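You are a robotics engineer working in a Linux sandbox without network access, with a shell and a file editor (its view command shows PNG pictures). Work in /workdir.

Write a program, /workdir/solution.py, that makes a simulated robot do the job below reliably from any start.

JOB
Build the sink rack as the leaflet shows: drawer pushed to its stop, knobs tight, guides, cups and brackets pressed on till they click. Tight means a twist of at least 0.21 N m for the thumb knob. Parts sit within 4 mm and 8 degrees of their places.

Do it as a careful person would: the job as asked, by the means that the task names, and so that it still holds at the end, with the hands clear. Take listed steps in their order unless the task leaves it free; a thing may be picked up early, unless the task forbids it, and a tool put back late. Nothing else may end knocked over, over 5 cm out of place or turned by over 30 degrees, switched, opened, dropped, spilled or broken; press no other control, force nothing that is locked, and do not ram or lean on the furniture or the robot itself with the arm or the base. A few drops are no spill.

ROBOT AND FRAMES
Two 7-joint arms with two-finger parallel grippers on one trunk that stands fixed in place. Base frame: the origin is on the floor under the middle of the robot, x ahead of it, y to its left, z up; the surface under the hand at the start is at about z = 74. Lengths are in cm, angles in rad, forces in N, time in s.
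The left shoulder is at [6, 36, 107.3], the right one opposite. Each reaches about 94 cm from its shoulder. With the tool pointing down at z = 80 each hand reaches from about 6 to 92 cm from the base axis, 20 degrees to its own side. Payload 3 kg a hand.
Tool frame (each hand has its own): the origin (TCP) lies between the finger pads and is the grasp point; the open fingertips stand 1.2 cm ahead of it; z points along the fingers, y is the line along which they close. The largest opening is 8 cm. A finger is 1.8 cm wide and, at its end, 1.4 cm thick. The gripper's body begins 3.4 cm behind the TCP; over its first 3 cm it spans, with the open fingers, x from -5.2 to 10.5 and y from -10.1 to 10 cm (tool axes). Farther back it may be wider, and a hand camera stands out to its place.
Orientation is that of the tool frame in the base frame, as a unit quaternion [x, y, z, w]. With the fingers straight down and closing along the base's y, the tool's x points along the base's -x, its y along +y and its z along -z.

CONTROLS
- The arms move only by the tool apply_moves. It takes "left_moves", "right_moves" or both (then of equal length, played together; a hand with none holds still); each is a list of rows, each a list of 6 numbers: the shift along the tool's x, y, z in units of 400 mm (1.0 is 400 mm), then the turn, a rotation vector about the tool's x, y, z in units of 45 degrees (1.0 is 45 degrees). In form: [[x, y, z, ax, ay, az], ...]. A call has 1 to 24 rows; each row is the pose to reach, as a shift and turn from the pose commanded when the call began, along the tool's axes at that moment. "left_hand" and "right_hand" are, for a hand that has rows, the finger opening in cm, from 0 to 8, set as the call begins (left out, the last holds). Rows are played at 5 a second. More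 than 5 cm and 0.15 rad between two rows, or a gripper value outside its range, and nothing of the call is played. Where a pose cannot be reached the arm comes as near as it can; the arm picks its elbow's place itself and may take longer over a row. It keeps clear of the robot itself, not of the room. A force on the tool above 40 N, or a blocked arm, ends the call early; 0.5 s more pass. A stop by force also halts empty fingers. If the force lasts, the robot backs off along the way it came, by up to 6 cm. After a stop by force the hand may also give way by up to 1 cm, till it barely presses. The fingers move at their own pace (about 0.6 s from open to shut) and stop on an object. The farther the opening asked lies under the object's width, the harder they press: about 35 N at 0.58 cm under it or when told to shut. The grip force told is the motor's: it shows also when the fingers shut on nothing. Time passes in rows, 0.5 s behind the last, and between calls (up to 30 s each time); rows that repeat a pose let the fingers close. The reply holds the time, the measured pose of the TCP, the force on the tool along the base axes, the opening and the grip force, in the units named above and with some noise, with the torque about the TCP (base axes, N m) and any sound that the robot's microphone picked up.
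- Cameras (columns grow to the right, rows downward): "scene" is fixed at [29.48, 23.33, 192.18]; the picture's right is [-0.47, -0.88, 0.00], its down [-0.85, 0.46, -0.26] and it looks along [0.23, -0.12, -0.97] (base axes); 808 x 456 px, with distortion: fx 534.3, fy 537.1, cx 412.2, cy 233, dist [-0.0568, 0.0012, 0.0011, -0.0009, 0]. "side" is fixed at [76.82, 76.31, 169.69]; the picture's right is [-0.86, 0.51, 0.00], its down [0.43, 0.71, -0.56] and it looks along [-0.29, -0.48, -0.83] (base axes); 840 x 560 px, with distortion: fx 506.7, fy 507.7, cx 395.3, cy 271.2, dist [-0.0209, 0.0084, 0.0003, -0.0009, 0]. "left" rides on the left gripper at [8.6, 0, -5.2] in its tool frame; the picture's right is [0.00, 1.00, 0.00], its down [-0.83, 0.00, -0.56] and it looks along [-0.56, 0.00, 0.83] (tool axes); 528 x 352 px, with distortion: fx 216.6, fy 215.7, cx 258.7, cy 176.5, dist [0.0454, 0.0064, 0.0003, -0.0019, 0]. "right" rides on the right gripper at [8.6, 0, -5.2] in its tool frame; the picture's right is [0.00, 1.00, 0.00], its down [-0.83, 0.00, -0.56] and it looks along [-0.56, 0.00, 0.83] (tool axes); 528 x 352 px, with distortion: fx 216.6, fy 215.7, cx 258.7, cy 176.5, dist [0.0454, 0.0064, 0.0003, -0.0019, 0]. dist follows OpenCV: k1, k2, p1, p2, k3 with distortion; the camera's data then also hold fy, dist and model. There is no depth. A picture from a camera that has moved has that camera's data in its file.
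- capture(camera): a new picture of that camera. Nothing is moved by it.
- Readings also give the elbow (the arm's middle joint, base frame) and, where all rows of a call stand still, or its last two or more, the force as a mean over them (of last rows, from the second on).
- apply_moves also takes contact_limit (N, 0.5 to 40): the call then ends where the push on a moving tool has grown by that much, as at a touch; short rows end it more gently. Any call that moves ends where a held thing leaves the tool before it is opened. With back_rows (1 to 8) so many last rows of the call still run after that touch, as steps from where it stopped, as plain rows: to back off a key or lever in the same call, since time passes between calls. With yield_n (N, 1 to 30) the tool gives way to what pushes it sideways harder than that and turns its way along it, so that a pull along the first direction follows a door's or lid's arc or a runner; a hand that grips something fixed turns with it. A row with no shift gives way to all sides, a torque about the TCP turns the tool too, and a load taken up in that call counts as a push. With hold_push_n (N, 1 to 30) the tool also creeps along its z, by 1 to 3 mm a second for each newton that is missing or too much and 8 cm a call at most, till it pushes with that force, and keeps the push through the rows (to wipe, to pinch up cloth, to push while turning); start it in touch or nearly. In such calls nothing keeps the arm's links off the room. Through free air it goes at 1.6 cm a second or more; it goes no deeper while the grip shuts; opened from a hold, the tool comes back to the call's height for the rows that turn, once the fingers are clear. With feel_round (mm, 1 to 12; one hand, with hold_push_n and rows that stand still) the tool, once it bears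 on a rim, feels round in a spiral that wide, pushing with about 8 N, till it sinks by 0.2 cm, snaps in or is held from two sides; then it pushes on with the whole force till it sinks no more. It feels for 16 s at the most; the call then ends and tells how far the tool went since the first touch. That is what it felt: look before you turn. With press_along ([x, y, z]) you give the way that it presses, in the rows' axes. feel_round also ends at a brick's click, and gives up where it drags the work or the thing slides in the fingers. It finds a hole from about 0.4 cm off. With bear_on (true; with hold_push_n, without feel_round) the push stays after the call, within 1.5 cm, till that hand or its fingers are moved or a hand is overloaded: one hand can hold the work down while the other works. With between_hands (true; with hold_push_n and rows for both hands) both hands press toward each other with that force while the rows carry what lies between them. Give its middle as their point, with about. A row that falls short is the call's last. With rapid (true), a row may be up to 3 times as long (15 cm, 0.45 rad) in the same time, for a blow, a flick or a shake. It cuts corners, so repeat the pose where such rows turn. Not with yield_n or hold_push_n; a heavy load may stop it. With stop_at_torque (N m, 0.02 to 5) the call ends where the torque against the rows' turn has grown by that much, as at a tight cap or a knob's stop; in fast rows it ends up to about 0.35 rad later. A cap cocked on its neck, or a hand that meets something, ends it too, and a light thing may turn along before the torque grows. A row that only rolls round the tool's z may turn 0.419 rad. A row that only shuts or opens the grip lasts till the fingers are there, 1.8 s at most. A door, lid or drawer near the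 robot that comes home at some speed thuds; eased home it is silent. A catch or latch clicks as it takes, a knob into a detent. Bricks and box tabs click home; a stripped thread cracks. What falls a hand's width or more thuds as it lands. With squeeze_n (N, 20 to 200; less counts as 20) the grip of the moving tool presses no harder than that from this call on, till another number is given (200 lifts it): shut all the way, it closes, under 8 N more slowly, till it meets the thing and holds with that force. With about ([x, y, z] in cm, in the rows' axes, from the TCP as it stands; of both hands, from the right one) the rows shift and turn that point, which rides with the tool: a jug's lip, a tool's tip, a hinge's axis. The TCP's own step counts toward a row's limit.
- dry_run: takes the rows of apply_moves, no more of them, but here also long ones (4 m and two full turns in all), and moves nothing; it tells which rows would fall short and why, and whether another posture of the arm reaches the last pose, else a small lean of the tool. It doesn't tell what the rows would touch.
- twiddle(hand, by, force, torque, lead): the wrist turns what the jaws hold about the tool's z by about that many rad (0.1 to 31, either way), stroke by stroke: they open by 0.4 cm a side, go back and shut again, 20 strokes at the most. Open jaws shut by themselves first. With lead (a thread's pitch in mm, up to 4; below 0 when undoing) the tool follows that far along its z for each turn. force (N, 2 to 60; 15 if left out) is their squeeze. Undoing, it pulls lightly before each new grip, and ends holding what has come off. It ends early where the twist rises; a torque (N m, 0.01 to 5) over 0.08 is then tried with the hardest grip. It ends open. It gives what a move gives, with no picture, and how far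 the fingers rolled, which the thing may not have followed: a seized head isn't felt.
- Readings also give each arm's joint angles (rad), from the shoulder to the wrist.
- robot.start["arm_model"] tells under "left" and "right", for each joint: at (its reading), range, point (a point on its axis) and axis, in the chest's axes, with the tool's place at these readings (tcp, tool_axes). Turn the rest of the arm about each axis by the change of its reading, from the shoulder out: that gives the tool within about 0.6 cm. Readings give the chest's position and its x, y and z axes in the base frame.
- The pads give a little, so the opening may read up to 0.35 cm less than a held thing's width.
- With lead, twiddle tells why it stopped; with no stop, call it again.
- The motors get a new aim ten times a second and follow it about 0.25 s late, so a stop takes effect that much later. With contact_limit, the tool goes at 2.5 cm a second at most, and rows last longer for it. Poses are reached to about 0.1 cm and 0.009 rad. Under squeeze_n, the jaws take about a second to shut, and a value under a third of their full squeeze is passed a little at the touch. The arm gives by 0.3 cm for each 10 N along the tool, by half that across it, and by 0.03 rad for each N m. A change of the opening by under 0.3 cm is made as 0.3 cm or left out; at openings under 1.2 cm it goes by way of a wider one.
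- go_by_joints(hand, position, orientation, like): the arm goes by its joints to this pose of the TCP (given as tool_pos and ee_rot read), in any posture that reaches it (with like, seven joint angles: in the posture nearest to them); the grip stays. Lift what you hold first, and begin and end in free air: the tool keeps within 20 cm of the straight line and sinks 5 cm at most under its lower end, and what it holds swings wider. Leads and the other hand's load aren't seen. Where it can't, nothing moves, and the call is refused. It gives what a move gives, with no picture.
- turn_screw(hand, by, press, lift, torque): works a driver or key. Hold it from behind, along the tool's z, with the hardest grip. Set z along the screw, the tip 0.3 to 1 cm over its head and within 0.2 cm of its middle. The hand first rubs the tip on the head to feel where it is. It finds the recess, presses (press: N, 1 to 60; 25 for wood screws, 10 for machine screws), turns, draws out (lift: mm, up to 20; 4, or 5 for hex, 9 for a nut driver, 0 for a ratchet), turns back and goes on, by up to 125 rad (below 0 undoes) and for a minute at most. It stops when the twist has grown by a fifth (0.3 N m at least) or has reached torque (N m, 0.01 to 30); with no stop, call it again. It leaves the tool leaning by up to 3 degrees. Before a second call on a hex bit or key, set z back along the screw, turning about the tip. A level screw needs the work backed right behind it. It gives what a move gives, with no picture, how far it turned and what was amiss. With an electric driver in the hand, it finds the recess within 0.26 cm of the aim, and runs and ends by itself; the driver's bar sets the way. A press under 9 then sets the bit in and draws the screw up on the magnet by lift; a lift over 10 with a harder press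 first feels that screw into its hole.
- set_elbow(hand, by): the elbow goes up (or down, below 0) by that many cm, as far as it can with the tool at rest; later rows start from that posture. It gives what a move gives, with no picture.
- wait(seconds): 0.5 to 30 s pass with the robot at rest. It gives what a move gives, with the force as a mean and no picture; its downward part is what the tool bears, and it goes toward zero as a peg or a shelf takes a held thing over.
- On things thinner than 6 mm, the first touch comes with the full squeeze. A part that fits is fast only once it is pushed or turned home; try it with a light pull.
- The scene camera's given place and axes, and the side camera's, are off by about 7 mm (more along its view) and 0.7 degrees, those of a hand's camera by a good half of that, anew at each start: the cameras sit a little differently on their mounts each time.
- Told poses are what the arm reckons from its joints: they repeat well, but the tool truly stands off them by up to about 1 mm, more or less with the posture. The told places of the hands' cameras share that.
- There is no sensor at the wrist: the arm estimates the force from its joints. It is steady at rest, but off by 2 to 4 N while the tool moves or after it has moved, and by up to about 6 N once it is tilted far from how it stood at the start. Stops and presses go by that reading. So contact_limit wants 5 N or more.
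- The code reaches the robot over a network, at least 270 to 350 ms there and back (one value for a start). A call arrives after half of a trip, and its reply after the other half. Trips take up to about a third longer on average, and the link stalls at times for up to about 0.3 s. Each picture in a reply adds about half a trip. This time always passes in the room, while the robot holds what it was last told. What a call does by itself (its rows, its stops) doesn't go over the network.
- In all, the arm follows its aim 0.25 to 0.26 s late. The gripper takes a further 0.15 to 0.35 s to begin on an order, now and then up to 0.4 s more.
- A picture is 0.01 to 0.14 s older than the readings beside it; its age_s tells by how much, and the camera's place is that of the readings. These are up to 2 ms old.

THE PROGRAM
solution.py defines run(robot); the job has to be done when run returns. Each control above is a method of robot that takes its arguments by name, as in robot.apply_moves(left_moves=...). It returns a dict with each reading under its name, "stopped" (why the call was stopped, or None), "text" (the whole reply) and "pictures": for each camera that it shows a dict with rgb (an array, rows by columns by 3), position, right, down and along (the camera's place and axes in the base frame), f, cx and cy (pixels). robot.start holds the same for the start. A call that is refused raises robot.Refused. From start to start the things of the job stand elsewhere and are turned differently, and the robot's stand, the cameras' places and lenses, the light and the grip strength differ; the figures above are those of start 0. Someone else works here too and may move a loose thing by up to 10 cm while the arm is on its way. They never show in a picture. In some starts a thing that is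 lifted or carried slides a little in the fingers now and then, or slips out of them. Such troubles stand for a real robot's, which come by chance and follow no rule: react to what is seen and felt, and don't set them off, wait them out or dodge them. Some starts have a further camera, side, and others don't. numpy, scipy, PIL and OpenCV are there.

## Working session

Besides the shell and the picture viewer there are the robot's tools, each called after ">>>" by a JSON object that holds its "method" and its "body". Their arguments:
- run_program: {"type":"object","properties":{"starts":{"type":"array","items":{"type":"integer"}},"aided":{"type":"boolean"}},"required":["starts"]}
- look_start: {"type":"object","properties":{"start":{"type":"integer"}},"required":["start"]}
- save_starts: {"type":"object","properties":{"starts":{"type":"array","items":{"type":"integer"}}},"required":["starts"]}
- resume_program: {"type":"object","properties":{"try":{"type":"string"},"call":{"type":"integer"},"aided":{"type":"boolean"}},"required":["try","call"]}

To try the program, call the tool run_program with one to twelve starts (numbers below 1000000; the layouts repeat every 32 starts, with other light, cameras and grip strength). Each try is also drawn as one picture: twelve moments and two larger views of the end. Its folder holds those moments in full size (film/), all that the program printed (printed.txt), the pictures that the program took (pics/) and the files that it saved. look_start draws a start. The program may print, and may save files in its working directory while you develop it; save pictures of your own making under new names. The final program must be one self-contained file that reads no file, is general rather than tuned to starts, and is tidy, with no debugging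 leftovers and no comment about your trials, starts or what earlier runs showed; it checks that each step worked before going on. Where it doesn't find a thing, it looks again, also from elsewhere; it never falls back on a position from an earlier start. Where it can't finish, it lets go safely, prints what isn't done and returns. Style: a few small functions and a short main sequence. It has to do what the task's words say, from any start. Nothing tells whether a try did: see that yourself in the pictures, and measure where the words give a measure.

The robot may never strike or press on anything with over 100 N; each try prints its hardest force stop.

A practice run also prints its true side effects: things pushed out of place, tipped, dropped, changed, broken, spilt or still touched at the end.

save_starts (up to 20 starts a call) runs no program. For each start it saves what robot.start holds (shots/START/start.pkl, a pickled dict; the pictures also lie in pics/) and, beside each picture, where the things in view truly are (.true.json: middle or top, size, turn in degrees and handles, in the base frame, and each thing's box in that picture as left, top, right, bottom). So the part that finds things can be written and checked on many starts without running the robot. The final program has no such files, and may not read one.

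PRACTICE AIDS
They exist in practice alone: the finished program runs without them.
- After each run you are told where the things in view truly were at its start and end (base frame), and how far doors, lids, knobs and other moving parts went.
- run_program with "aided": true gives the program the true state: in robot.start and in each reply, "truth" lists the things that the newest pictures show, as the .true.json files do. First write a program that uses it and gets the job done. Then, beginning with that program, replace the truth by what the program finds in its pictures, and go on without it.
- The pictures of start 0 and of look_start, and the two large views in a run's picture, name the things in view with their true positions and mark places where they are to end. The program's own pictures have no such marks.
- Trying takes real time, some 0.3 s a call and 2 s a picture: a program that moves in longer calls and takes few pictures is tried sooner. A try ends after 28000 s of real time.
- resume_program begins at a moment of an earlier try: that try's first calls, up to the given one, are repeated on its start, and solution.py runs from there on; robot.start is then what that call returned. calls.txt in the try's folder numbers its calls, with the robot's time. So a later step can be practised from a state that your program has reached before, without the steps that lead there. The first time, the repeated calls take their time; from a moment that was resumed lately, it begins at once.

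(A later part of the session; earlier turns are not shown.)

```bash
cd /workdir; cat src/g_hold.py
```

```text
# ------------------------------------------------------------------ choosing grips

HANDOVER = 3.0


def loosely(grip):
    """The grip as it is for letting go."""
    return replace(grip, play=max(0.3, (1.4 - grip.width) / 2), give=0.02)


def fitted_in(grip, pose, relief, points):
    """The grip, if need be narrower or shallower, so that the hand has room round a thing in that pose."""
    tool, best = pose @ grip.pose, replace(grip, cost=np.inf)
    for trial, extra in ((grip, 0), (replace(grip, play=min(grip.play, 0.4)), 1.2)):
        back = max(0, 0.1 - relief.headroom(carry(tool, hand_skin(trial.width, trial.opening)), relief.top)) / -tool[2, 2]
        room = back <= grip.give and outside(trial.boxes(), carry(inv(backed(tool, back + 0.25)), points))
        cost = grip.cost + extra + 4 * back + 4 * max(0, 0.7 - room) + 1 + tool[2, 2]
        if room > (0.12 if extra else 0.3) and cost < best.cost:
            best = replace(trial, pose=backed(grip.pose, back), cost=cost, give=grip.give - back)
        if room > 0.5 and back < 0.2:
            break
    return best


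def weigh_grips(arms, thing, grips, world):
    """Each grip as it suits the thing among those of the world, and its cost for each arm; endless where there is no way."""
    others = [other for other in world if other is not thing]
    relief = Relief(others, arms[0].shop.ground)
    points = np.vstack([carry(other.pose, other.kind.shape.points) for other in others])
    points = points[np.argsort(np.linalg.norm(points - thing.middle, axis=1))[:2500]]
    tools = thing.pose @ np.array([grip.pose for grip in grips])
    costs, upright = np.full((len(arms), len(grips)), np.inf), tools[:, 2, 2] < -0.6
    upright[upright] = relief.headroom(carry(backed(tools[upright], 6), hand_skin(WIDEST, WIDEST)[::2]), relief.near) > 0
    for arm, row in zip(arms, costs) if upright.any() else ():
        stages = np.vstack([tools[upright], backed(tools[upright], 6), raised(tools[upright], 10)])
        row[upright] = arm.costs(stages, relief)[0].reshape(3, -1).max(0)
    grips = [fitted_in(grip, thing.pose, relief, points) if reached else grip for grip, reached in zip(grips, np.isfinite(costs).any(0))]
    return grips, costs + [grip.cost for grip in grips]


def grip_of(arm):
    return loosely(replace(arm.grip, pose=inv(arm.hold), cost=0))


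def place_costs(arm, place):
    """What it costs to fit the load as it is held, for each of its like poses."""
    kind, grip = arm.load.kind, grip_of(arm)
    grips = [replace(grip, pose=same @ grip.pose, cost=0 if grip.fits else np.inf) for same in kind.alike]
    return weigh_grips([arm], Thing(kind, place), grips, arm.shop.things)[1][0]


def pass_costs(kind, grip, least_room=0.15):
    """What it costs to pass the part from that grip to each grip of the other hand."""
    room = box_gaps(loosely(grip).boxes(), np.array([other.boxes() for other in kind.grips]),
                    inv(grip.pose) @ np.array([other.pose for other in kind.grips]))
    return np.where(room > least_room, HANDOVER + 4 * np.maximum(0, 0.7 - room) + [other.cost for other in kind.grips], np.inf)


@functools.cache
def all_pass_costs(kind):
    rows = {family: pass_costs(kind, grip) for family, grip in {grip.family: grip for grip in kind.grips}.items()}
    return np.array([rows[grip.family] for grip in kind.grips])


def costs_to_go(shop, kind, place, world):
    """For each arm and each grip: the least cost of getting the part, so held, to its place."""
    fitting = [loosely(grip) for grip in kind.grips if grip.fits]
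    costs, families = weigh_grips(shop.arms, Thing(kind, place), fitting, world)[1], np.array([grip.family for grip in fitting])
    direct = to_go = np.array([costs[:, families == grip.family].min(1, initial=np.inf) for grip in kind.grips]).T
    for _ in range(3 * np.isinf(direct).any()):
        to_go = np.minimum(direct, (all_pass_costs(kind) + to_go[::-1, None]).min(2))
    return to_go


def best_pick(arms, thing, world, to_go=0, grips=None):
    """The cost, arm and grip of the best way to take the thing, by its own grips or by those given."""
    grips, costs = weigh_grips(arms, thing, grips or thing.kind.grips, world)
    side, k = np.unravel_index((costs + to_go + arms[0].shop.whims(costs)).argmin(), costs.shape)
    return (costs + to_go)[side, k], arms[side], grips[k]


# ------------------------------------------------------------------ holding

HELD = np.array([0.15, 0.06, 0.12, 0.025, 0.04, 0.02])
SLID = np.array([0.45, 0, 0.45, 0, 0.14, 0])


def tool_basis(tool, thing):
    """Turns steps along and about the tool's axes into steps of the thing about its middle."""
    basis = np.kron(np.eye(2), tool[:3, :3])
    basis[:3, 3:] = np.cross(tool[:3, :3].T, thing.middle - tool[:3, 3]).T
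    return basis


def load_seen(arm, views):
    """The load as the views show it in the fingers: where it was, slid a little or, if neither agrees with them, slid far."""
    def fitted(pose):
        thing = Thing(kind, pose)
        return np.sqrt(fit(thing, views, others, HELD, basis) * max(0, judge.score(thing.pose))), thing

    kind, tool, others, views = arm.load.kind, arm.pose, arm.shop.things, [view.of_load() for view in views]
    held = Thing(kind, tool @ arm.hold)
    basis, judge = tool_basis(tool, held), Judge(kind, held.middle, views, others, margin=2.5)
    stayed, slid = fitted(held.pose), fitted(judge.climb(held.pose, SLID, 50, basis)[1])
    if max(stayed[0], slid[0]) < 0.33:
        poses = [tool @ shift(x, 0, z) @ turn(Y, angle) @ arm.hold for x in (-0.8, 0, 0.8) for z in (-0.8, 0, 0.8, 1.6) for angle in range(-120, 121, 10)]
        slid = best_of([slid, *(fitted(judge.climb(pose, SLID, 50, basis)[1]) for pose in sorted(poses, key=judge.score)[-3:])])
    has_slid = slid[0] > max(0.3, 1.15 * stayed[0] + 0.02)
    DEBUG and print('  held', arm.side, len(views), round(arm.width, 2), np.round([stayed[0], slid[0]], 2), *((twist(inv(tool) @ t[1].pose @ inv(arm.hold)) * [1, 1, 1, 57, 57, 57]).round(2) for t in (stayed, slid)[:1 + int(has_slid)]), 'SLID' * int(has_slid))
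    return (slid if has_slid else stayed)[1]


def strayed(thing, pose):
    """How far any point of the thing is from where it would be in that pose."""
    corners = thing.kind.shape.corners
    return np.linalg.norm(carry(thing.pose, corners) - carry(pose, corners), axis=1).max()


def see_load(arm, views):
    """Corrects by the views how the load sits in the fingers; returns by how much."""
    seen = load_seen(arm, views)
    change = strayed(seen, arm.pose @ arm.hold)
    arm.load.pose, arm.hold = seen.pose, inv(arm.pose) @ seen.pose
    return change


def creep(arm, goal, step=0.5, limit=12):
    """Moves gently to the goal; tells whether it got there without a touch."""
    stopped = arm.play(between(arm.pose, goal, step) + [goal], contact_limit=limit)['stopped']
    DEBUG and stopped and print('  touch', np.round(gap(arm.pose, goal), 2), arm.reading('wrist_force'), stopped[-60:])
    return not stopped


def clasp(arm, thing, grip):
    """Moves in from in front of the grip and closes the fingers on the thing. A shallow grip goes as deep as it can."""
    goal = thing.pose @ grip.pose
    arm.slide(backed(goal, 2.8), 1.2, opening=grip.opening)
    if not (creep(arm, goal) if grip.give > 0.3 else creep(arm, backed(goal, 0.6)) and creep(arm, backed(goal, -0.25), 0.12, 7)):
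        arm.slide(backed(arm.pose, 0.12))
    for _ in range(2):
        short = -(inv(goal) @ arm.pose)[2, 3]
        if short > min(grip.give, 0.3) + 0.2 or not arm.play([arm.pose] * 3, 0)['stopped']:
            break
    DEBUG and print('  clasp', arm.side, grip.width, arm.width, arm.reading('grasp_force'), arm.reading('wrist_force'), round(short, 2))
    if not -min(0.4, grip.width / 2) < arm.width - grip.width < 0.15 or arm.reading('grasp_force') < 20:
        arm.play([arm.pose] * 2, grip.opening)
        arm.slide(backed(goal, 6), 1)
        raise Trouble(f'the {arm.side} hand did not get hold of the {thing.kind.name}')
    arm.load, arm.grip, arm.hold = thing, grip, inv(backed(grip.pose, short))


def let_go(arm):
    """Opens the fingers; the load stays where it is."""
    load, arm.load = arm.load, None
    load.pose = arm.pose @ arm.hold
    if not arm.other.load:
        arm.shop.things.append(load)
    arm.play([arm.pose] * 2, loosely(arm.grip).opening)


def press(arm, force, poses=(), rows=12, **options):
    """Pushes straight down with that force, and keeps the push through the poses."""
    reply = arm.play([arm.pose] * rows + list(poses), hold_push_n=force, press_along=(-arm.pose[2, :3]).tolist(), **options)
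    DEBUG and print('  press', force, options, brief(reply))
    return reply


def come_before(arm, thing, grip, views):
    """Brings the open hand in front of the grip, and corrects the thing's pose by a last picture."""
    arm.travel(backed(thing.pose @ grip.pose, 6), WIDEST)
    view, before, others = capture(arm), thing.pose, arm.shop.without(thing)
    worth = merit(Thing(thing.kind, before), [view], others)
    DEBUG and print('  front', round(worth, 2))
    if worth < DOUBTFUL:
        raise Trouble(f'the {thing.kind.name} has moved')
    merit(thing, views + [view], others, thing.kind.slack(before) * (0.5, 0.5, 0.3, 0.1, 0.1, 0.5))
    DEBUG and print('  shift', np.round(gap(before, thing.pose), 2))


def pick_up(shop, thing, views, to_go=0):
    """Lifts the thing that the views show; returns the arm that holds it."""
    cost, arm, grip = best_pick(shop.arms, thing, shop.things, to_go)
    DEBUG and print('pick', thing.kind.name, thing.middle.round(1), arm.side, grip.pose[:3, 3].round(1), grip.width, grip.play, round(cost, 1), round(grip.cost, 1), round(grip.give, 2), (thing.pose @ grip.pose)[:3, 2].round(2))
    if np.isinf(cost):
        raise Trouble(f'there is no way to take the {thing.kind.name}')
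    come_before(arm, thing, grip, views)
    clasp(arm, thing, grip)
    shop.things.remove(thing)
    arm.slide(raised(arm.pose, 2.5), 0.6)
    arm.slide(raised(arm.pose, 3))
    DEBUG and load_seen(arm, [capture(arm)])
    return arm


# ------------------------------------------------------------------ moving things to where they can be taken

EASY, AWKWARD = 4.5, 6.0


def open_places(arm, world):
    """Poses in which the arm can lay its load on a flat, free part of the table, and their costs; the roomiest first."""
    shop, kind, shape = arm.shop, arm.load.kind, arm.load.kind.shape
    relief, spots = Relief(world, shop.ground), RANDOM.uniform((30, -70), (85, 80), (100000, 2))
    room = Relief.CELL * cv2.distanceTransform((relief.top < TABLE + 0.5).astype(np.uint8), cv2.DIST_L2, 3)
    spots = spots[(Relief.under(spots, room) > shape.radius / 2) & shop.on_table(spots, 7 if kind.spin is None else 11)][:5000]
    ways = np.array([turn(Z, yaw) @ rest @ same for rest in kind.rests for same in kind.alike for yaw in range(0, 360, 15)])
    upright = -(ways @ inv(arm.hold))[:, 2, 2]
    poses = ways[RANDOM.choice(np.flatnonzero(upright >= upright.max() - 0.05), len(spots))] @ shift(-shape.middle)
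    floors = Relief.under(spots, relief.top)
    poses[:, :3, 3] += np.c_[spots, floors - carry(poses, shape.corners)[..., 2].min(1)]
    points = carry(poses, RANDOM.uniform(shape.corners.min(0), shape.corners.max(0), (400, 3)))
    touching, cramped = (Relief.under(points, layer).max(1) > floors + 0.05 for layer in (relief.near, relief.wide))
    costs = 30 * cramped + Relief.under(spots, relief.crowding) + np.linalg.norm(spots - shop.base.middle[:2], axis=1) / 12
    free = np.flatnonzero(~touching)[np.argsort(costs[~touching])[:900]]
    costs = costs[free] + (arm.costs(poses[free] @ inv(arm.hold), relief)[0] if len(free) else 0)
    best = {tuple(spots[k] // 4): (cost, poses[k]) for cost, k in sorted(zip(costs, free), reverse=True) if cost < np.inf}
    return sorted(best.values(), key=lambda place: place[0])


def put_down(arm, later=(), to_go=0, clear_of=None):
    """Lays the load where it is easily taken again, also among the things as they will stand later,
    and where it leaves a hand room at the thing that it is to keep clear of."""
    def suits(pose):
        fits = np.isfinite(weigh_grips([arm], Thing(kind, raised(pose, 0.2)), [grip_of(arm)], shop.things)[1]).all()
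        return fits and (not clear_of or can_get(shop.imagined([*shop.things, Thing(kind, pose)]), clear_of))

    shop, kind = arm.shop, arm.load.kind
    places = ((cost / 3 + min(50, best_pick(shop.arms, Thing(kind, pose), later or shop.things, to_go)[0]), pose)
              for cost, pose in open_places(arm, [*shop.things, *later]) if suits(pose))
    for _, pose in sorted(itertools.islice(places, 14), key=lambda place: place[0])[:3]:
        DEBUG and print('put down', kind.name, pose[:3, 3].round(1))
        tool = pose @ inv(arm.hold)
        arm.travel(raised(tool, 2.5))
        if not (creep(arm, raised(tool, 0.6)) and creep(arm, raised(tool, -1.8), 0.15, 6)):
            let_go(arm)
            return arm.withdraw(6)
    raise Trouble(f'there is no room to lay the {kind.name} down')


def pins(thing, spot):
    """Grips that press with shut fingers on the top of the thing at that spot."""
    height = Relief.under(spot[:2] + np.vstack([circle(0.4), circle(0.9)]), Relief([thing], np.zeros(Relief.SIZE)).top).max()
    upright = turn(Z, np.degrees(np.arctan2(*thing.pose[1::-1, 1])))
    grips = [grip for yaw in range(0, 180, 30)
             for grip in pinch(np.r_[spot[:2], height], -Z, (upright @ turn(Z, yaw))[:3, 1], 0, leaning(20, 35), play=0, give=0.15)]
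    return [replace(grip, pose=inv(thing.pose) @ grip.pose) for grip in grips]


def bear_on(arm, tool):
    """Brings the shut fingers down on what stands under that pose; tells whether they bear on it."""
    arm.slide(backed(tool, 2.8), 1.2, opening=0)
    return creep(arm, raised(tool, 0.7)) and not creep(arm, raised(tool, -0.5), 0.15, 6)


def free_ways(shop, thing, others):
    """Shifts by which the thing can slide without meeting anything, rolling or nearing the table's edge; the shortest first."""
    relief, points = Relief(others, shop.ground), carry(thing.pose, thing.kind.shape.points)
    axis = None if thing.kind.spin is None else thing.pose[:3, :3] @ thing.kind.spin

    def caught(way):
        return (Relief.under(points + way, relief.top) > points[:, 2] + 0.3).mean()

    def free(way):
        rolls = axis is not None and abs(axis[2]) < 0.8 and abs(np.cross(axis, way)[2]) > 1
        return not rolls and caught(way) <= caught(0) * (np.linalg.norm(way) < 2.5) and shop.on_table(points + way, 2.5).all()

    headings = [pose[:3, 0] for pose in turns(Z, 24) if all(pose[:3, 0] @ heading < 0.7 for heading in thing.stuck)]
    for distance in range(1, 23):
        headings = [heading for heading in headings if free(distance * heading)]
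        if distance in (2, 4, 6, 9, 13, 17, 22):
            yield from sorted((distance * heading for heading in headings), key=lambda way: Relief.under(thing.middle + way, relief.crowding))[:8]


def plan_drag(shop, thing, wanted):
    """The arm, the pin and the shift that draw the thing to the nearest place that is wanted, or None."""
    others = shop.without(thing)
    grips, costs = weigh_grips(shop.arms, thing, pins(thing, thing.middle), shop.things)
    for way in free_ways(shop, thing, others) if np.isfinite(costs).any() else ():
        moved = [Thing(thing.kind, shift(way * part) @ thing.pose) for part in (0.35, 0.7, 1)]
        goal = laid_flat(moved[-1], others)[0]
        total = costs + (sum(weigh_grips(shop.arms, stage, grips, others)[1] for stage in moved) if wanted(goal) else np.inf)
        if np.isfinite(total).any():
            side, k = np.unravel_index((total + shop.whims(total)).argmin(), total.shape)
            return shop.arms[side], grips[k], way
    return None


def drag(thing, views, arm, pin, way):
    """Draws the thing along the table under the shut fingers; returns views of where it then is."""
    DEBUG and print('drag', thing.kind.name, thing.middle.round(1), way.round(1), (thing.pose @ pin.pose)[:3, 2].round(2))
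    come_before(arm, thing, pin, views)
    origin, stopped = thing.middle, False
    if bear_on(arm, thing.pose @ pin.pose):
        start = arm.pose
        stopped = press(arm, 7, between(start, shift(way) @ start, 0.35), 3)['stopped']
        thing.pose = shift(*(arm.pose - start)[:2, 3], 0) @ thing.pose
    arm.withdraw(6)
    views = scrutinise(arm.shop, thing)
    if stopped or (thing.middle - origin) @ way < 0.3 * way @ way:
        thing.stuck.append(unit(way))
    return views


def scrutinise(shop, thing):
    """Looks closely at the thing and corrects its pose and those of its neighbours; returns the views."""
    views = inspect(shop.handiest_arm(thing.middle), thing)
    if not views:
        shop.forget(thing)
        raise Trouble(f'the {thing.kind.name} is not where it was')
    for other in shop.without(thing):
        if np.linalg.norm(other.middle - thing.middle) < other.kind.shape.radius + thing.kind.shape.radius + 3 and not other.fitted:
            (settle if other.kind in COUNTS else refit)(other, views, shop.without(other))
    return views


def ease(shop, thing, *gone):
    """The cost of the easiest grip on the thing, once those others are gone."""
    return best_pick(shop.arms, thing, shop.without(thing, *gone))[0]


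def way_out(shop, thing):
    """A drag that makes the thing easy to take, or at least possible, or else brings it nearer; None if it needs none or has none."""
    cost = ease(shop, thing)
    wishes = [lambda goal, bar=bar: ease(shop, goal, thing) < bar for bar in (EASY, 2 * AWKWARD) if cost > bar + 1.5]
    if np.isinf(cost) and shop.reach(thing.middle) > FULL_REACH:
        wishes += [lambda goal, gain=gain: shop.reach(goal.middle) < shop.reach(thing.middle) - gain for gain in (4, 1)]
    return next(filter(None, (plan_drag(shop, thing, wish) for wish in wishes)), None)


def can_get(shop, thing):
    """Whether a hand can take the thing, if need be after dragging it."""
    return ease(shop, thing) < np.inf or bool(way_out(shop, thing))


def hindrance(shop, thing):
    """The smallest loose part without which a hand could get the thing, or None."""
    near = [other for other in shop.without(thing) if other.kind in COUNTS and not other.fitted and within(18, thing.middle)(other.middle)]
    near.sort(key=lambda other: other.kind.shape.radius)
    return next((other for other in near if ease(shop, other) < np.inf and can_get(shop.imagined(shop.without(other)), thing)), None)


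def free_up(shop, thing):
    """Looks at the thing and, while no grip on it is easy, drags it clear or takes a neighbour away. Returns views of it."""
    views = scrutinise(shop, thing)
    for _ in range(4):
        if plan := way_out(shop, thing):
            views = drag(thing, views, *plan)
        elif other := np.isinf(ease(shop, thing)) and hindrance(shop, thing):
            put_down(pick_up(shop, other, scrutinise(shop, other)), finished(shop), clear_of=thing)
            views = scrutinise(shop, thing)
        else:
            thing.stuck.clear()
            break
    return views


def take(shop, things, to_go):
    """Takes the handiest of the things by a grip that leads to its place; returns the arm that holds it."""
    def effort(thing):
        cost = best_pick(shop.arms, thing, shop.things, to_go)[0]
        plan = np.isinf(cost) and way_out(shop, thing)
        freed = Thing(thing.kind, shift(plan[2]) @ thing.pose) if plan else thing
        return shop.whims(0) + (cost if cost < np.inf else 30 + min(20, ease(shop, freed, thing)))

    for _ in range(3):
        thing = min(things, key=effort)
        views = free_up(shop, thing)
        cost, _, grip = best_pick(shop.arms, thing, shop.things, to_go)
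        if np.isfinite(cost) and grip.cost < max(AWKWARD, ease(shop, thing) + 2):
            break
        put_down(pick_up(shop, thing, views), to_go=to_go)
    return pick_up(shop, thing, views, to_go)


# ------------------------------------------------------------------ passing from hand to hand

def meeting(giver, grip):
    """Poses of the two tools, low over an open part of the table, in which the other hand can take the load by that grip; or None."""
    shop, taker, count = giver.shop, giver.other, 12000
    tools = np.tile(SAME, (count, 1, 1))
    tools[:, :3, :3] = Rotation.random(count, random_state=RANDOM).as_matrix()
    tools[:, :3, 3] = RANDOM.uniform((42, -30, 84), (72, 36, 108), (count, 3))
    pairs = np.stack([tools, tools @ giver.hold @ grip.pose], axis=1)
    ahead = pairs[:, :, :3, 2]
    inward = ahead[..., 1] * -np.sign([giver.pivots[0, 1], taker.pivots[0, 1]])
    pairs = pairs[((inward > 0.1) & (ahead[..., 2] < 0.15) & (ahead[..., 0] > -0.5)).all(1) & shop.on_table(tools[:, :3, 3], 10)][:1000]
    relief, spot = shop.relief(), pairs[:, 0, :3, 3]
    costs = (spot[:, 2] - TABLE) / 6 + Relief.under(spot, relief.crowding) / 3 + np.maximum(0, 22 - Relief.under(spot, shop.table)) / 4
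    for way, count in ((0, 60), (13, 8)):
        joints = []
        for arm, goals in zip((giver, taker), backed(pairs, way).swapaxes(0, 1)):
            strain, postures = arm.costs(goals, relief)
            costs = costs + strain + np.linalg.norm(postures - arm.joints, axis=1) / 10
            costs[relief.headroom(carry(goals, arm.outline()[::3]), relief.wide) < 2] = np.inf
            joints.append(postures)
        costs[giver.arm_gaps(*joints) < 2] = np.inf
        best = np.argsort(costs)[:count]
        pairs, costs = pairs[best], costs[best]
    DEBUG and print('  meeting', np.isfinite(costs).sum(), costs.min().round(1), pairs[costs.argmin(), 0, :3, 3].round(), pairs[costs.argmin(), :, :3, 2].round(2).tolist())
    pairs = list(pairs[np.isfinite(costs)])
    return next(itertools.chain((pair for pair in pairs if giver.way_to(pair[0], 0).miss < 1), pairs), None)


def hand_over(giver, grip, tools):
    """Passes the load to the other hand, which takes it by that grip."""
    taker, load, waiting = giver.other, giver.load, backed(tools[1], 13)
    with contextlib.suppress(Blocked):
        taker.travel(waiting, WIDEST, 2)
    stops = [backed(tools[0], way) for way in (0, 6, 13)]
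    giver.travel(next((stop for stop in stops if giver.way_to(stop, 2).clear), stops[-1]), None, 2)
    if gap(taker.pose, waiting)[0] > 1:
        taker.travel(waiting, WIDEST, 2)
    giver.slide(tools[0])
    try:
        taker.slide(backed(tools[1], 6))
        see_load(giver, [capture(giver), capture(taker)])
        if not np.isfinite(pass_costs(load.kind, grip_of(giver), -0.05)[load.kind.grips.index(grip)]):
            raise Trouble(f'the {load.kind.name} has slid in the fingers')
        clasp(taker, load, grip)
        let_go(giver)
        giver.withdraw(7)
        see_load(taker, [capture(taker), capture(giver)])
    finally:
        (giver if taker.load else taker).withdraw(6.5)


def fetch(shop, kind, place):
    """Gets a part of that kind into a hand that can fit it; returns that arm, and which of its like poses the part is to take."""
    in_the_way = [thing for thing in shop.loose(kind) if within(3.5, Thing(kind, place).middle)(thing.middle) and thing.middle[2] > place[2, 3] - 5]
    to_go = costs_to_go(shop, kind, place, shop.without(*in_the_way))
    if np.isinf(to_go).all():
        raise Trouble(f'no hand can reach the place of the {kind.name}')
    arm = shop.holder or take(shop, in_the_way or shop.loose(kind), to_go)
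    for _ in range(6):
        direct, onward = place_costs(arm, place), pass_costs(kind, grip_of(arm)) + to_go[shop.arms.index(arm.other)]
        DEBUG and print('  options', arm.side, direct.min().round(1), onward.min().round(1), onward.argmin())
        better = (kind.grips[k] for k in np.argsort(onward + shop.whims(onward))[:8] if onward[k] < direct.min())
        grip, tools = next(((grip, tools) for grip in better if (tools := meeting(arm, grip)) is not None), (None, None))
        if grip:
            hand_over(arm, grip, tools)
            arm = arm.other
        elif np.isfinite(direct).any():
            return arm, kind.alike[direct.argmin()]
        else:
            break
    put_down(arm, to_go=to_go)
    raise Trouble(f'that grip on the {kind.name} does not take it to its place')
```

```bash
cd /workdir; cat src/h_fit.py
```

```text
# ------------------------------------------------------------------ fitting the parts

@dataclass(eq=False)
class Step:
    """One part and its `place` on the base; `carrier` is what it sits on. It goes in by `depth`, has `caught` on something
    if it stops higher than that, is pressed with `force` and comes down `aside` (along its y) from its place."""
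    kind: Kind
    carrier: Kind
    place: np.ndarray
    depth: float
    caught: float
    force: float
    aside: float = 0.0


PLATE, UPPER = (shift(0, RACK_MIDDLE, PLATE_TOP + height) for height in (0, POST_LENGTH))
WALLS = raised(UPPER, SHELF_TOP)
STEPS = [Step(GUIDE, BASE, PLATE @ shift(u * GUIDE_SPAN, 0, 0), 0.8, 0.3, 28) for u in SIDES]
STEPS += [Step(DRAWER, BASE, PLATE @ shift(0, 1.14, 0), 2.0, 1.65, 4, -1.0)]
STEPS += [Step(POST, BASE, PLATE @ shift(u, v, 0), 2.6, 2.2, 12) for u, v in STUDS]
STEPS += [Step(SHELF, BASE, UPPER, 1.7, 1.0, 8)]
STEPS += [Step(KNOB, SHELF, UPPER @ shift(u, v, SHELF_FLOOR), 1.35, 0.92, 6) for u, v in STUDS]
STEPS += [Step(BRACKET, SHELF, WALLS @ shift(u * BRACKET_SPAN, -SHELF_WALL, 0) @ turn(Z, 180), 1.3, 0.95, 30, 0.5) for u in SIDES]
STEPS += [Step(CUP, SHELF, WALLS @ shift(u * CUP_SPAN, SHELF_WALL, 0), 1.3, 0.95, 30, 0.7) for u in SIDES]
STEPS += [Step(ROD, SHELF, WALLS @ shift(0, -SHELF_WALL - 2.75, -1.32), 1.5, 1.15, 6)]
SMALL, CLICKING, TIGHT = (KNOB, BRACKET, CUP, ROD), (GUIDE, BRACKET, CUP), 0.35
SIDELONG, RACK_TOP, OVER_RIBS, ON_STUD = (40, 55, 68, 80), TABLE + 19, 3.05, np.array([0.15, 0.15, 0.3, 0, 0, 0])


def place_of(shop, step):
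    return shop.base.pose @ step.place


def finished(shop):
    """The finished rack, and the things that will still lie round it once the shelf is on."""
    left = [thing for thing in shop.things if not thing.fitted and (thing.kind in SMALL or thing.kind not in COUNTS)]
    return left + [shop.base] + [Thing(step.kind, place_of(shop, step), True) for step in STEPS]


def make_room(shop, way=np.zeros(3)):
    """Sets aside the small parts that the rack would hem in, once it is shifted that way."""
    for thing in [thing for kind in SMALL for thing in shop.loose(kind) if within(30, shop.base.middle + way)(thing.middle)]:
        later = [other for other in finished(shop.imagined(shop.things, way)) if other is not thing]
        if best_pick(shop.arms, thing, later)[0] > EASY:
            with allowing_trouble():
                put_down(pick_up(shop, thing, free_up(shop, thing)), later)
            if shop.holder:
                put_down(shop.holder)


def stands_well(shop, kind):
    """Whether the rack stands so that the arms can get a part of that kind and, from the posts on, reach all its places."""
    farthest, parts = max(shop.reach(place_of(shop, step)[:3, 3]) for step in STEPS), shop.loose(kind)
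    if farthest > FULL_REACH + (6 if kind in (GUIDE, DRAWER) else 1 - shop.setbacks / 3):
        return False
    return not parts or any(test(shop, thing) for test in (can_get, hindrance) for thing in parts)


def shift_rack(shop, carrier, way):
    """Slides the rack along the table by its base or its shelf, with a grip that is in line with that way."""
    part = shop.all(carrier)[0]
    grips = [replace(grip, cost=grip.cost + abs(np.cross(carry(part.pose, grip.pose[:3, 3]) - part.middle, unit(way))[2]) / 2)
             for grip in carrier.grips]
    DEBUG and print('shift rack', carrier.name, way.round(1))
    arm = grasp_in_place(shop, part, grips)
    start, arm.load = arm.pose, None
    creep(arm, shift(way) @ start, 0.35, 20)
    DEBUG and print('  shifted', (arm.pose - start)[:3, 3].round(2), arm.reading('wrist_force'), arm.width, capture(arm).number)
    arm.play([shift(-0.25 * unit(way)) @ arm.pose])
    shop.move_rack(shift(*(arm.pose - start)[:2, 3], 0))
    arm.play([arm.pose] * 2, arm.grip.opening)
    arm.withdraw(6)
    find_rack(arm, carrier)


def place_rack(shop, step):
    """Shifts the rack if it stands badly for the step."""
    obstacles = [thing for thing in shop.things if not thing.fitted and (thing.kind not in SMALL or thing.kind is step.kind)]
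    for way in () if stands_well(shop, step.kind) else free_ways(shop, shop.base, obstacles):
        if all(stands_well(shop.imagined(shop.things, way * part), step.kind) for part in (1, 0.6)):
            make_room(shop, way)
            with allowing_trouble():
                shift_rack(shop, step.carrier, way)
            return


def find_rack(arm, carrier):
    """Looks for the rack round where it stood, by the newest of its big parts."""
    shop = arm.shop
    part = [thing for thing in shop.things if thing.fitted and thing.kind in FLOORS][-1]
    views = close_views(arm, part, 3, 3, slants=SIDELONG if arm.other.load else SLANTS)
    worth, pose = relocate(part, views, shop.without(part))
    DEBUG and print('find rack', len(views), round(worth, 2), pose is None or np.round(gap(pose, part.pose), 2))
    if worth > DOUBTFUL:
        shop.move_rack(pose @ inv(part.pose))
    if not see_rack(shop, carrier, views) and worth < SURE:
        raise Trouble('the rack is not to be seen where it stood')


def see_rack(shop, carrier, views):
    """Corrects the pose of the rack by what the views show of its base or its shelf. Tells whether they agree with it."""
    part = shop.all(carrier)[0]
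    seen = Thing(carrier, part.pose)
    agreement = fit(seen, views, shop.without(part), np.array([0.3, 0.3, 0.08, 0.003, 0.003, 0.015])) if views else 0
    DEBUG and print('  rack', len(views), round(agreement, 2), (twist(inv(part.pose) @ seen.pose) * [1, 1, 1, 57, 57, 57]).round(2))
    if agreement > 0.2:
        shop.move_rack(seen.pose @ inv(part.pose))
    return agreement > 0.24


def examine(arm, step, views):
    """Lets the other hand look at the load over the rack and corrects the hold; returns all the views."""
    load = Thing(step.kind, arm.pose @ arm.hold)
    views = views + close_views(arm.other, load, 1 + (step.kind in FLOORS or not views), 1, views, SIDELONG)
    change = see_load(arm, views) if views else 0
    arm.other.park()
    if change > 0.4 and np.isinf(place_costs(arm, place_of(arm.shop, step))).all():
        raise Trouble(f'the {step.kind.name} has slid in the fingers')
    return views


def line_up(arm, step, same, closely):
    """Brings the load over its place, looking on the way; returns the tool's pose when the load is home. The other hand
    looks too if asked to, if the load hides the rack from this one or if it seems to have slid."""
    def tool(height, aside):
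        return place_of(shop, step) @ shift(0, aside, height) @ same @ inv(arm.hold)

    shop, part, hover = arm.shop, arm.shop.all(step.carrier)[0], max(step.depth + 4.5, 12 - step.place[2, 3])
    arm.travel(tool(hover, step.aside))
    views = [capture(arm)]
    in_sight = len(edge_samples(part, views[0], shop.without(part), 1)[0]) > 160
    if closely or not in_sight or strayed(load_seen(arm, views), arm.pose @ arm.hold) > max(0.2, step.kind.shape.radius / 25):
        views = examine(arm, step, views if in_sight else [])
    if views and not see_rack(shop, step.carrier, views):
        find_rack(arm.other if step.kind in FLOORS else arm, step.carrier)
        arm.other.park()
        arm.travel(tool(hover, step.aside))
        views = [capture(arm)]
    arm.slide(tool(step.depth + 4, step.aside))
    creep(arm, tool(step.depth + 1.0, step.aside), 0.7, 10)
    if in_sight:
        see_rack(shop, step.carrier, views + [capture(arm)])
    creep(arm, tool(step.depth + 0.3, min(0, step.aside)), 0.7, 10)
    DEBUG and capture(arm)
    return tool(0, min(0, step.aside))


def sink(arm, home):
    """Lowers the load till it bears; returns how high over its place it is then."""
    creep(arm, raised(home, -0.2), 0.2, 7)
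    DEBUG and print('  height', (arm.pose - home)[:3, 3].round(2))
    return (arm.pose - home)[2, 3]


def between_ribs(arm, home, along):
    """Tries a hook at some places along the wall and leaves it where it sinks deepest."""
    def tried(offset):
        goal = shift(along * offset) @ home
        arm.play(between(arm.pose, raised(arm.pose, 0.35), 0.2) + [raised(goal, 0.75)] * 2)
        return sink(arm, goal) + 0.25 * abs(offset)

    heights, clicks = {0: (arm.pose - home)[2, 3]}, arm.shop.clicks
    for offset in (0.17, -0.17, 0.34, -0.34):
        if arm.shop.clicks == clicks and (len(heights) < 3 or heights[0] > min(heights.values()) - 1e-6 > heights[offset / 2] - 0.12):
            heights[offset] = tried(offset)
    if arm.shop.clicks == clicks:
        tried(min(heights, key=heights.get))


def lower(arm, step, home):
    """Lowers the load, feels for the way in where it catches, and presses it home. Tells whether it went in."""
    def height():
        return (arm.pose - home)[2, 3]

    def clicked():
        return step.kind in CLICKING and arm.shop.clicks > clicks

    clicks = arm.shop.clicks
    if sink(arm, home) > step.caught and not clicked():
        press(arm, max(10, step.force / 2), rows=4, feel_round=4)
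        home = raised(arm.pose, -height())
    if clicked() or height() > step.caught or step.kind is KNOB:
        return clicked() or height() < step.caught
    if step.kind in (BRACKET, CUP):
        between_ribs(arm, home, place_of(arm.shop, step)[:3, 0])
    for force in (step.force / 2, step.force) if step.kind in CLICKING else (step.force,):
        if not clicked():
            press(arm, force)
    DEBUG and print('  height', (arm.pose - home)[:3, 3].round(2))
    return clicked() or height() < (0.15 if step.kind in CLICKING else 0.35)


def seat(arm, step, same):
    """Puts the load into its place."""
    for closely in (step.kind is SHELF, True, True):
        if lower(arm, step, line_up(arm, step, same, closely)):
            DEBUG and capture(arm)
            return
        DEBUG and capture(arm)
        arm.slide(raised(arm.pose, step.depth + 1), 0.5)
    put_down(arm)
    raise Trouble(f'the {step.kind.name} does not go into its place')


def press_home(shop, thing):
    """Presses a part that is in its place down with the shut fingers."""
    grips = [replace(pin, cost=pin.cost + abs(aside)) for aside in (0, 0.7, -0.7) for pin in pins(thing, carry(thing.pose, aside * X))]
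    cost, arm, pin = best_pick(shop.arms, thing, shop.things, grips=grips)
    DEBUG and print('press home', thing.kind.name, arm.side, round(cost, 1), pin.pose[:3, 3].round(1))
    if np.isfinite(cost):
        arm.travel(backed(thing.pose @ pin.pose, 6), 0)
        if bear_on(arm, thing.pose @ pin.pose):
            press(arm, 30)
        DEBUG and capture(arm)
        arm.withdraw(6)


def secure(shop, newest=None):
    """Presses the parts that click, the newest first, till as many are heard to be home. Tells whether they are."""
    parts = [thing for thing in shop.things if thing.kind in CLICKING and (thing.fitted or thing is newest)]
    for thing in reversed(parts):
        if shop.clicks - shop.pops < len(parts):
            with allowing_trouble():
                press_home(shop, thing)
    return shop.clicks - shop.pops >= len(parts)


def push_in(shop, drawer, place):
    """Pushes the drawer to its stop, with the shut fingers against the inside of its back wall."""
    tip, room = np.array([0, 4.6, 4.2]), 0.75
    grips = [grip for lean in (0, 0.15, 0.3) for grip in pinch(tip, unit(lean * Y - Z), X, 0, cost=3 * lean, play=0, give=0.15)]
    cost, arm, grip = best_pick(shop.arms, drawer, shop.things, grips=grips)
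    DEBUG and print('push in', arm.side, round(cost, 1), carry(inv(place), drawer.pose[:3, 3]).round(2))
    if np.isinf(cost):
        raise Trouble('no hand can push the drawer in')
    way = place[:3, 1]
    arm.travel(raised(drawer.pose @ grip.pose, 4), 0)
    if creep(arm, drawer.pose @ grip.pose):
        creep(arm, shift(way * (room + 0.3)) @ place @ grip.pose, 0.15, 8)
        DEBUG and capture(arm)
        arm.slide(shift(-way * room) @ arm.pose, 0.4)
    arm.slide(raised(arm.pose, 6), 1.5)


def tighten(arm, step):
    """Screws down the knob that the hand holds on its stud, with the fingertips higher than the shelf. Tells whether it is tight."""
    shop, knob = arm.shop, arm.load
    knob.pose, knob.fitted, arm.load = place_of(shop, step), True, None
    shop.things.append(knob)
    for angle in (3.1, 10, *[12] * 6):
        reply = shop.call('twiddle', hand=arm.side, by=angle, force=20, torque=TIGHT, lead=0.3)
        DEBUG and print('  twiddle', brief(reply), arm.reading('ft_torque'), arm.reading('wrist_force'), arm.width, arm.joints.round(2))
        if reply['stopped']:
            break
        see_rack(shop, SHELF, [capture(arm)])
        DEBUG and print('  knob', carry(inv(knob.pose), arm.pose[:3, 3]).round(2))
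        arm.slide(frame(carry(knob.pose, (0, 0, OVER_RIBS + FINGERTIP)), -Z, arm.pose[:3, 1]), 0.4)
    return 'torque asked for' in (reply['stopped'] or '')


def knob_on_stud(shop, step):
    """The knob that is seen to stand on the stud of that step, or None."""
    place = place_of(shop, step)
    for knob in shop.all(KNOB):
        if gap(knob.pose, place)[0] < 1.1 and KNOB.angle(knob.pose, place) < 15:
            knob.pose, knob.fitted = raised(place, 0.35), True
            worth = merit(knob, close_views(shop.handiest_arm(knob.middle), knob, 3), shop.without(knob), ON_STUD)
            DEBUG and print('on stud', round(worth, 2), carry(inv(place), knob.pose[:3, 3]).round(2))
            if worth > DOUBTFUL:
                knob.pose[2, 3] = place[2, 3]
                return knob
            shop.forget(knob)
            raise Trouble('the knob has come off its stud')
    return None


def grasp_in_place(shop, thing, grips):
    """Closes a hand on a part of the rack by the best of the grips; returns the arm."""
    cost, arm, grip = best_pick(shop.arms, thing, shop.things, grips=grips)
    if np.isinf(cost):
        raise Trouble(f'no hand can get at the {thing.kind.name}')
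    arm.travel(backed(thing.pose @ grip.pose, 6), WIDEST)
    clasp(arm, thing, grip)
    return arm


def sits_right(arm, step, thing, same):
    """Whether the pictures show the part in its place; corrects its pose."""
    shop, views = arm.shop, [capture(arm)]
    for count in (1, 2):
        views += close_views(arm, thing, count, had=views)
        see_rack(shop, step.carrier, views)
        home = Thing(step.kind, place_of(shop, step) @ same)
        thing.pose = home.pose
        worth = merit(thing, views, shop.without(thing))
        distance, angle = np.linalg.norm(thing.middle - home.middle), step.kind.angle(thing.pose, home.pose)
        DEBUG and print('check', step.kind.name, round(worth, 2), shop.clicks, (twist(inv(home.pose) @ thing.pose) * [1, 1, 1, 57, 57, 57]).round(2), round(distance, 2), round(angle, 1))
        if worth > DOUBTFUL and distance < 0.35 and angle < 7:
            return True
    return False


def finish(arm, step, same, clicks):
    """Takes the hand off the part that it has seated and does what is left to do. Tells whether the part is then in:
    whether it has clicked, is tight or is seen in its place."""
    shop, thing = arm.shop, arm.load
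    tight = tighten(arm, step) if step.kind is KNOB else let_go(arm)
    with allowing_trouble():
        arm.withdraw(6)
    latched = secure(shop, thing)
    if step.kind in CLICKING:
        DEBUG and sits_right(arm, step, thing, same)
        return latched or shop.clicks > clicks
    if step.kind is DRAWER:
        push_in(shop, thing, place_of(shop, step))
    DEBUG and tight and sits_right(arm, step, thing, same)
    return tight if step.kind is KNOB else sits_right(arm, step, thing, same)


def mount(shop, step):
    """Fetches the part of that step and fits it. A knob that is already on its stud is only screwed on further."""
    clicks = shop.clicks
    if knob := step.kind is KNOB and not shop.holder and knob_on_stud(shop, step):
        grips = [grip for pose in turns(Z, 16)[:8] for grip in pinch(OVER_RIBS * Z, -Z, pose[:3, 1], 2.8)]
        arm, same = grasp_in_place(shop, knob, grips), SAME
        shop.things.remove(knob)
    elif shop.loose(step.kind) or shop.holder:
        arm, same = fetch(shop, step.kind, place_of(shop, step))
        clicks = shop.clicks
        seat(arm, step, same)
    else:
        raise Trouble(f'a {step.kind.name} is nowhere to be seen')
    thing = arm.load
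    if not finish(arm, step, same, clicks):
        raise Trouble(f'the {step.kind.name} does not sit right')
    thing.pose, thing.fitted = place_of(shop, step) @ same, True


# ------------------------------------------------------------------ the job

@contextlib.contextmanager
def allowing_trouble():
    try:
        yield
    except Trouble as trouble:
        print(trouble)


def recover(shop, step):
    """Finds the rack again after a setback, with the hands higher than it is, as it may have been pushed."""
    ground, shop.ground = shop.ground, np.maximum(shop.ground, RACK_TOP)
    with allowing_trouble():
        find_rack(shop.holder.other if shop.holder else shop.handiest_arm(shop.base.middle), step.carrier)
    shop.ground = ground


def prepare(shop, step):
    """Clears the room round the rack, looks for parts that have gone astray and sees that the rack stands well."""
    if shop.setbacks in (4, 8):
        review(shop)
    if step.carrier is BASE:
        make_room(shop)
    for kind in filter(shop.missing, COUNTS):
        if kind in shop.last_seen or kind is step.kind and not shop.loose(kind):
            look_again(shop, kind)
    place_rack(shop, step)


def attempt(shop, step):
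    """Tries the step once, from whatever state an earlier try has left. A load that has failed twice is taken afresh."""
    if shop.setbacks:
        recover(shop, step)
    if shop.holder and (shop.holder.load.kind is not step.kind or shop.setbacks % 2 == 0):
        put_down(shop.holder, finished(shop))
    if not shop.holder:
        prepare(shop, step)
    mount(shop, step)


def persist(shop, action, *arguments):
    """Does the action, trying again where something goes wrong. Tells whether it is done."""
    for shop.setbacks in range(11):
        with allowing_trouble():
            action(shop, *arguments)
            return True
    return False


def stand_clear(shop):
    """Lays down what is still held and takes both hands away from the rack."""
    if shop.holder:
        with allowing_trouble():
            put_down(shop.holder)
    for arm in shop.arms:
        with allowing_trouble():
            arm.park()


def run(robot):
    shop, steps = Shop(robot), list(STEPS)
    if persist(shop, take_stock):
        while steps and persist(shop, attempt, steps[0]):
            steps.pop(0)
    undone = [step.kind.name for step in steps] + ([] if secure(shop) else ['a part that came off its catch'])
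    stand_clear(shop)
    print('Not fitted: ' + ', '.join(undone) if undone else 'The rack is built.')
```

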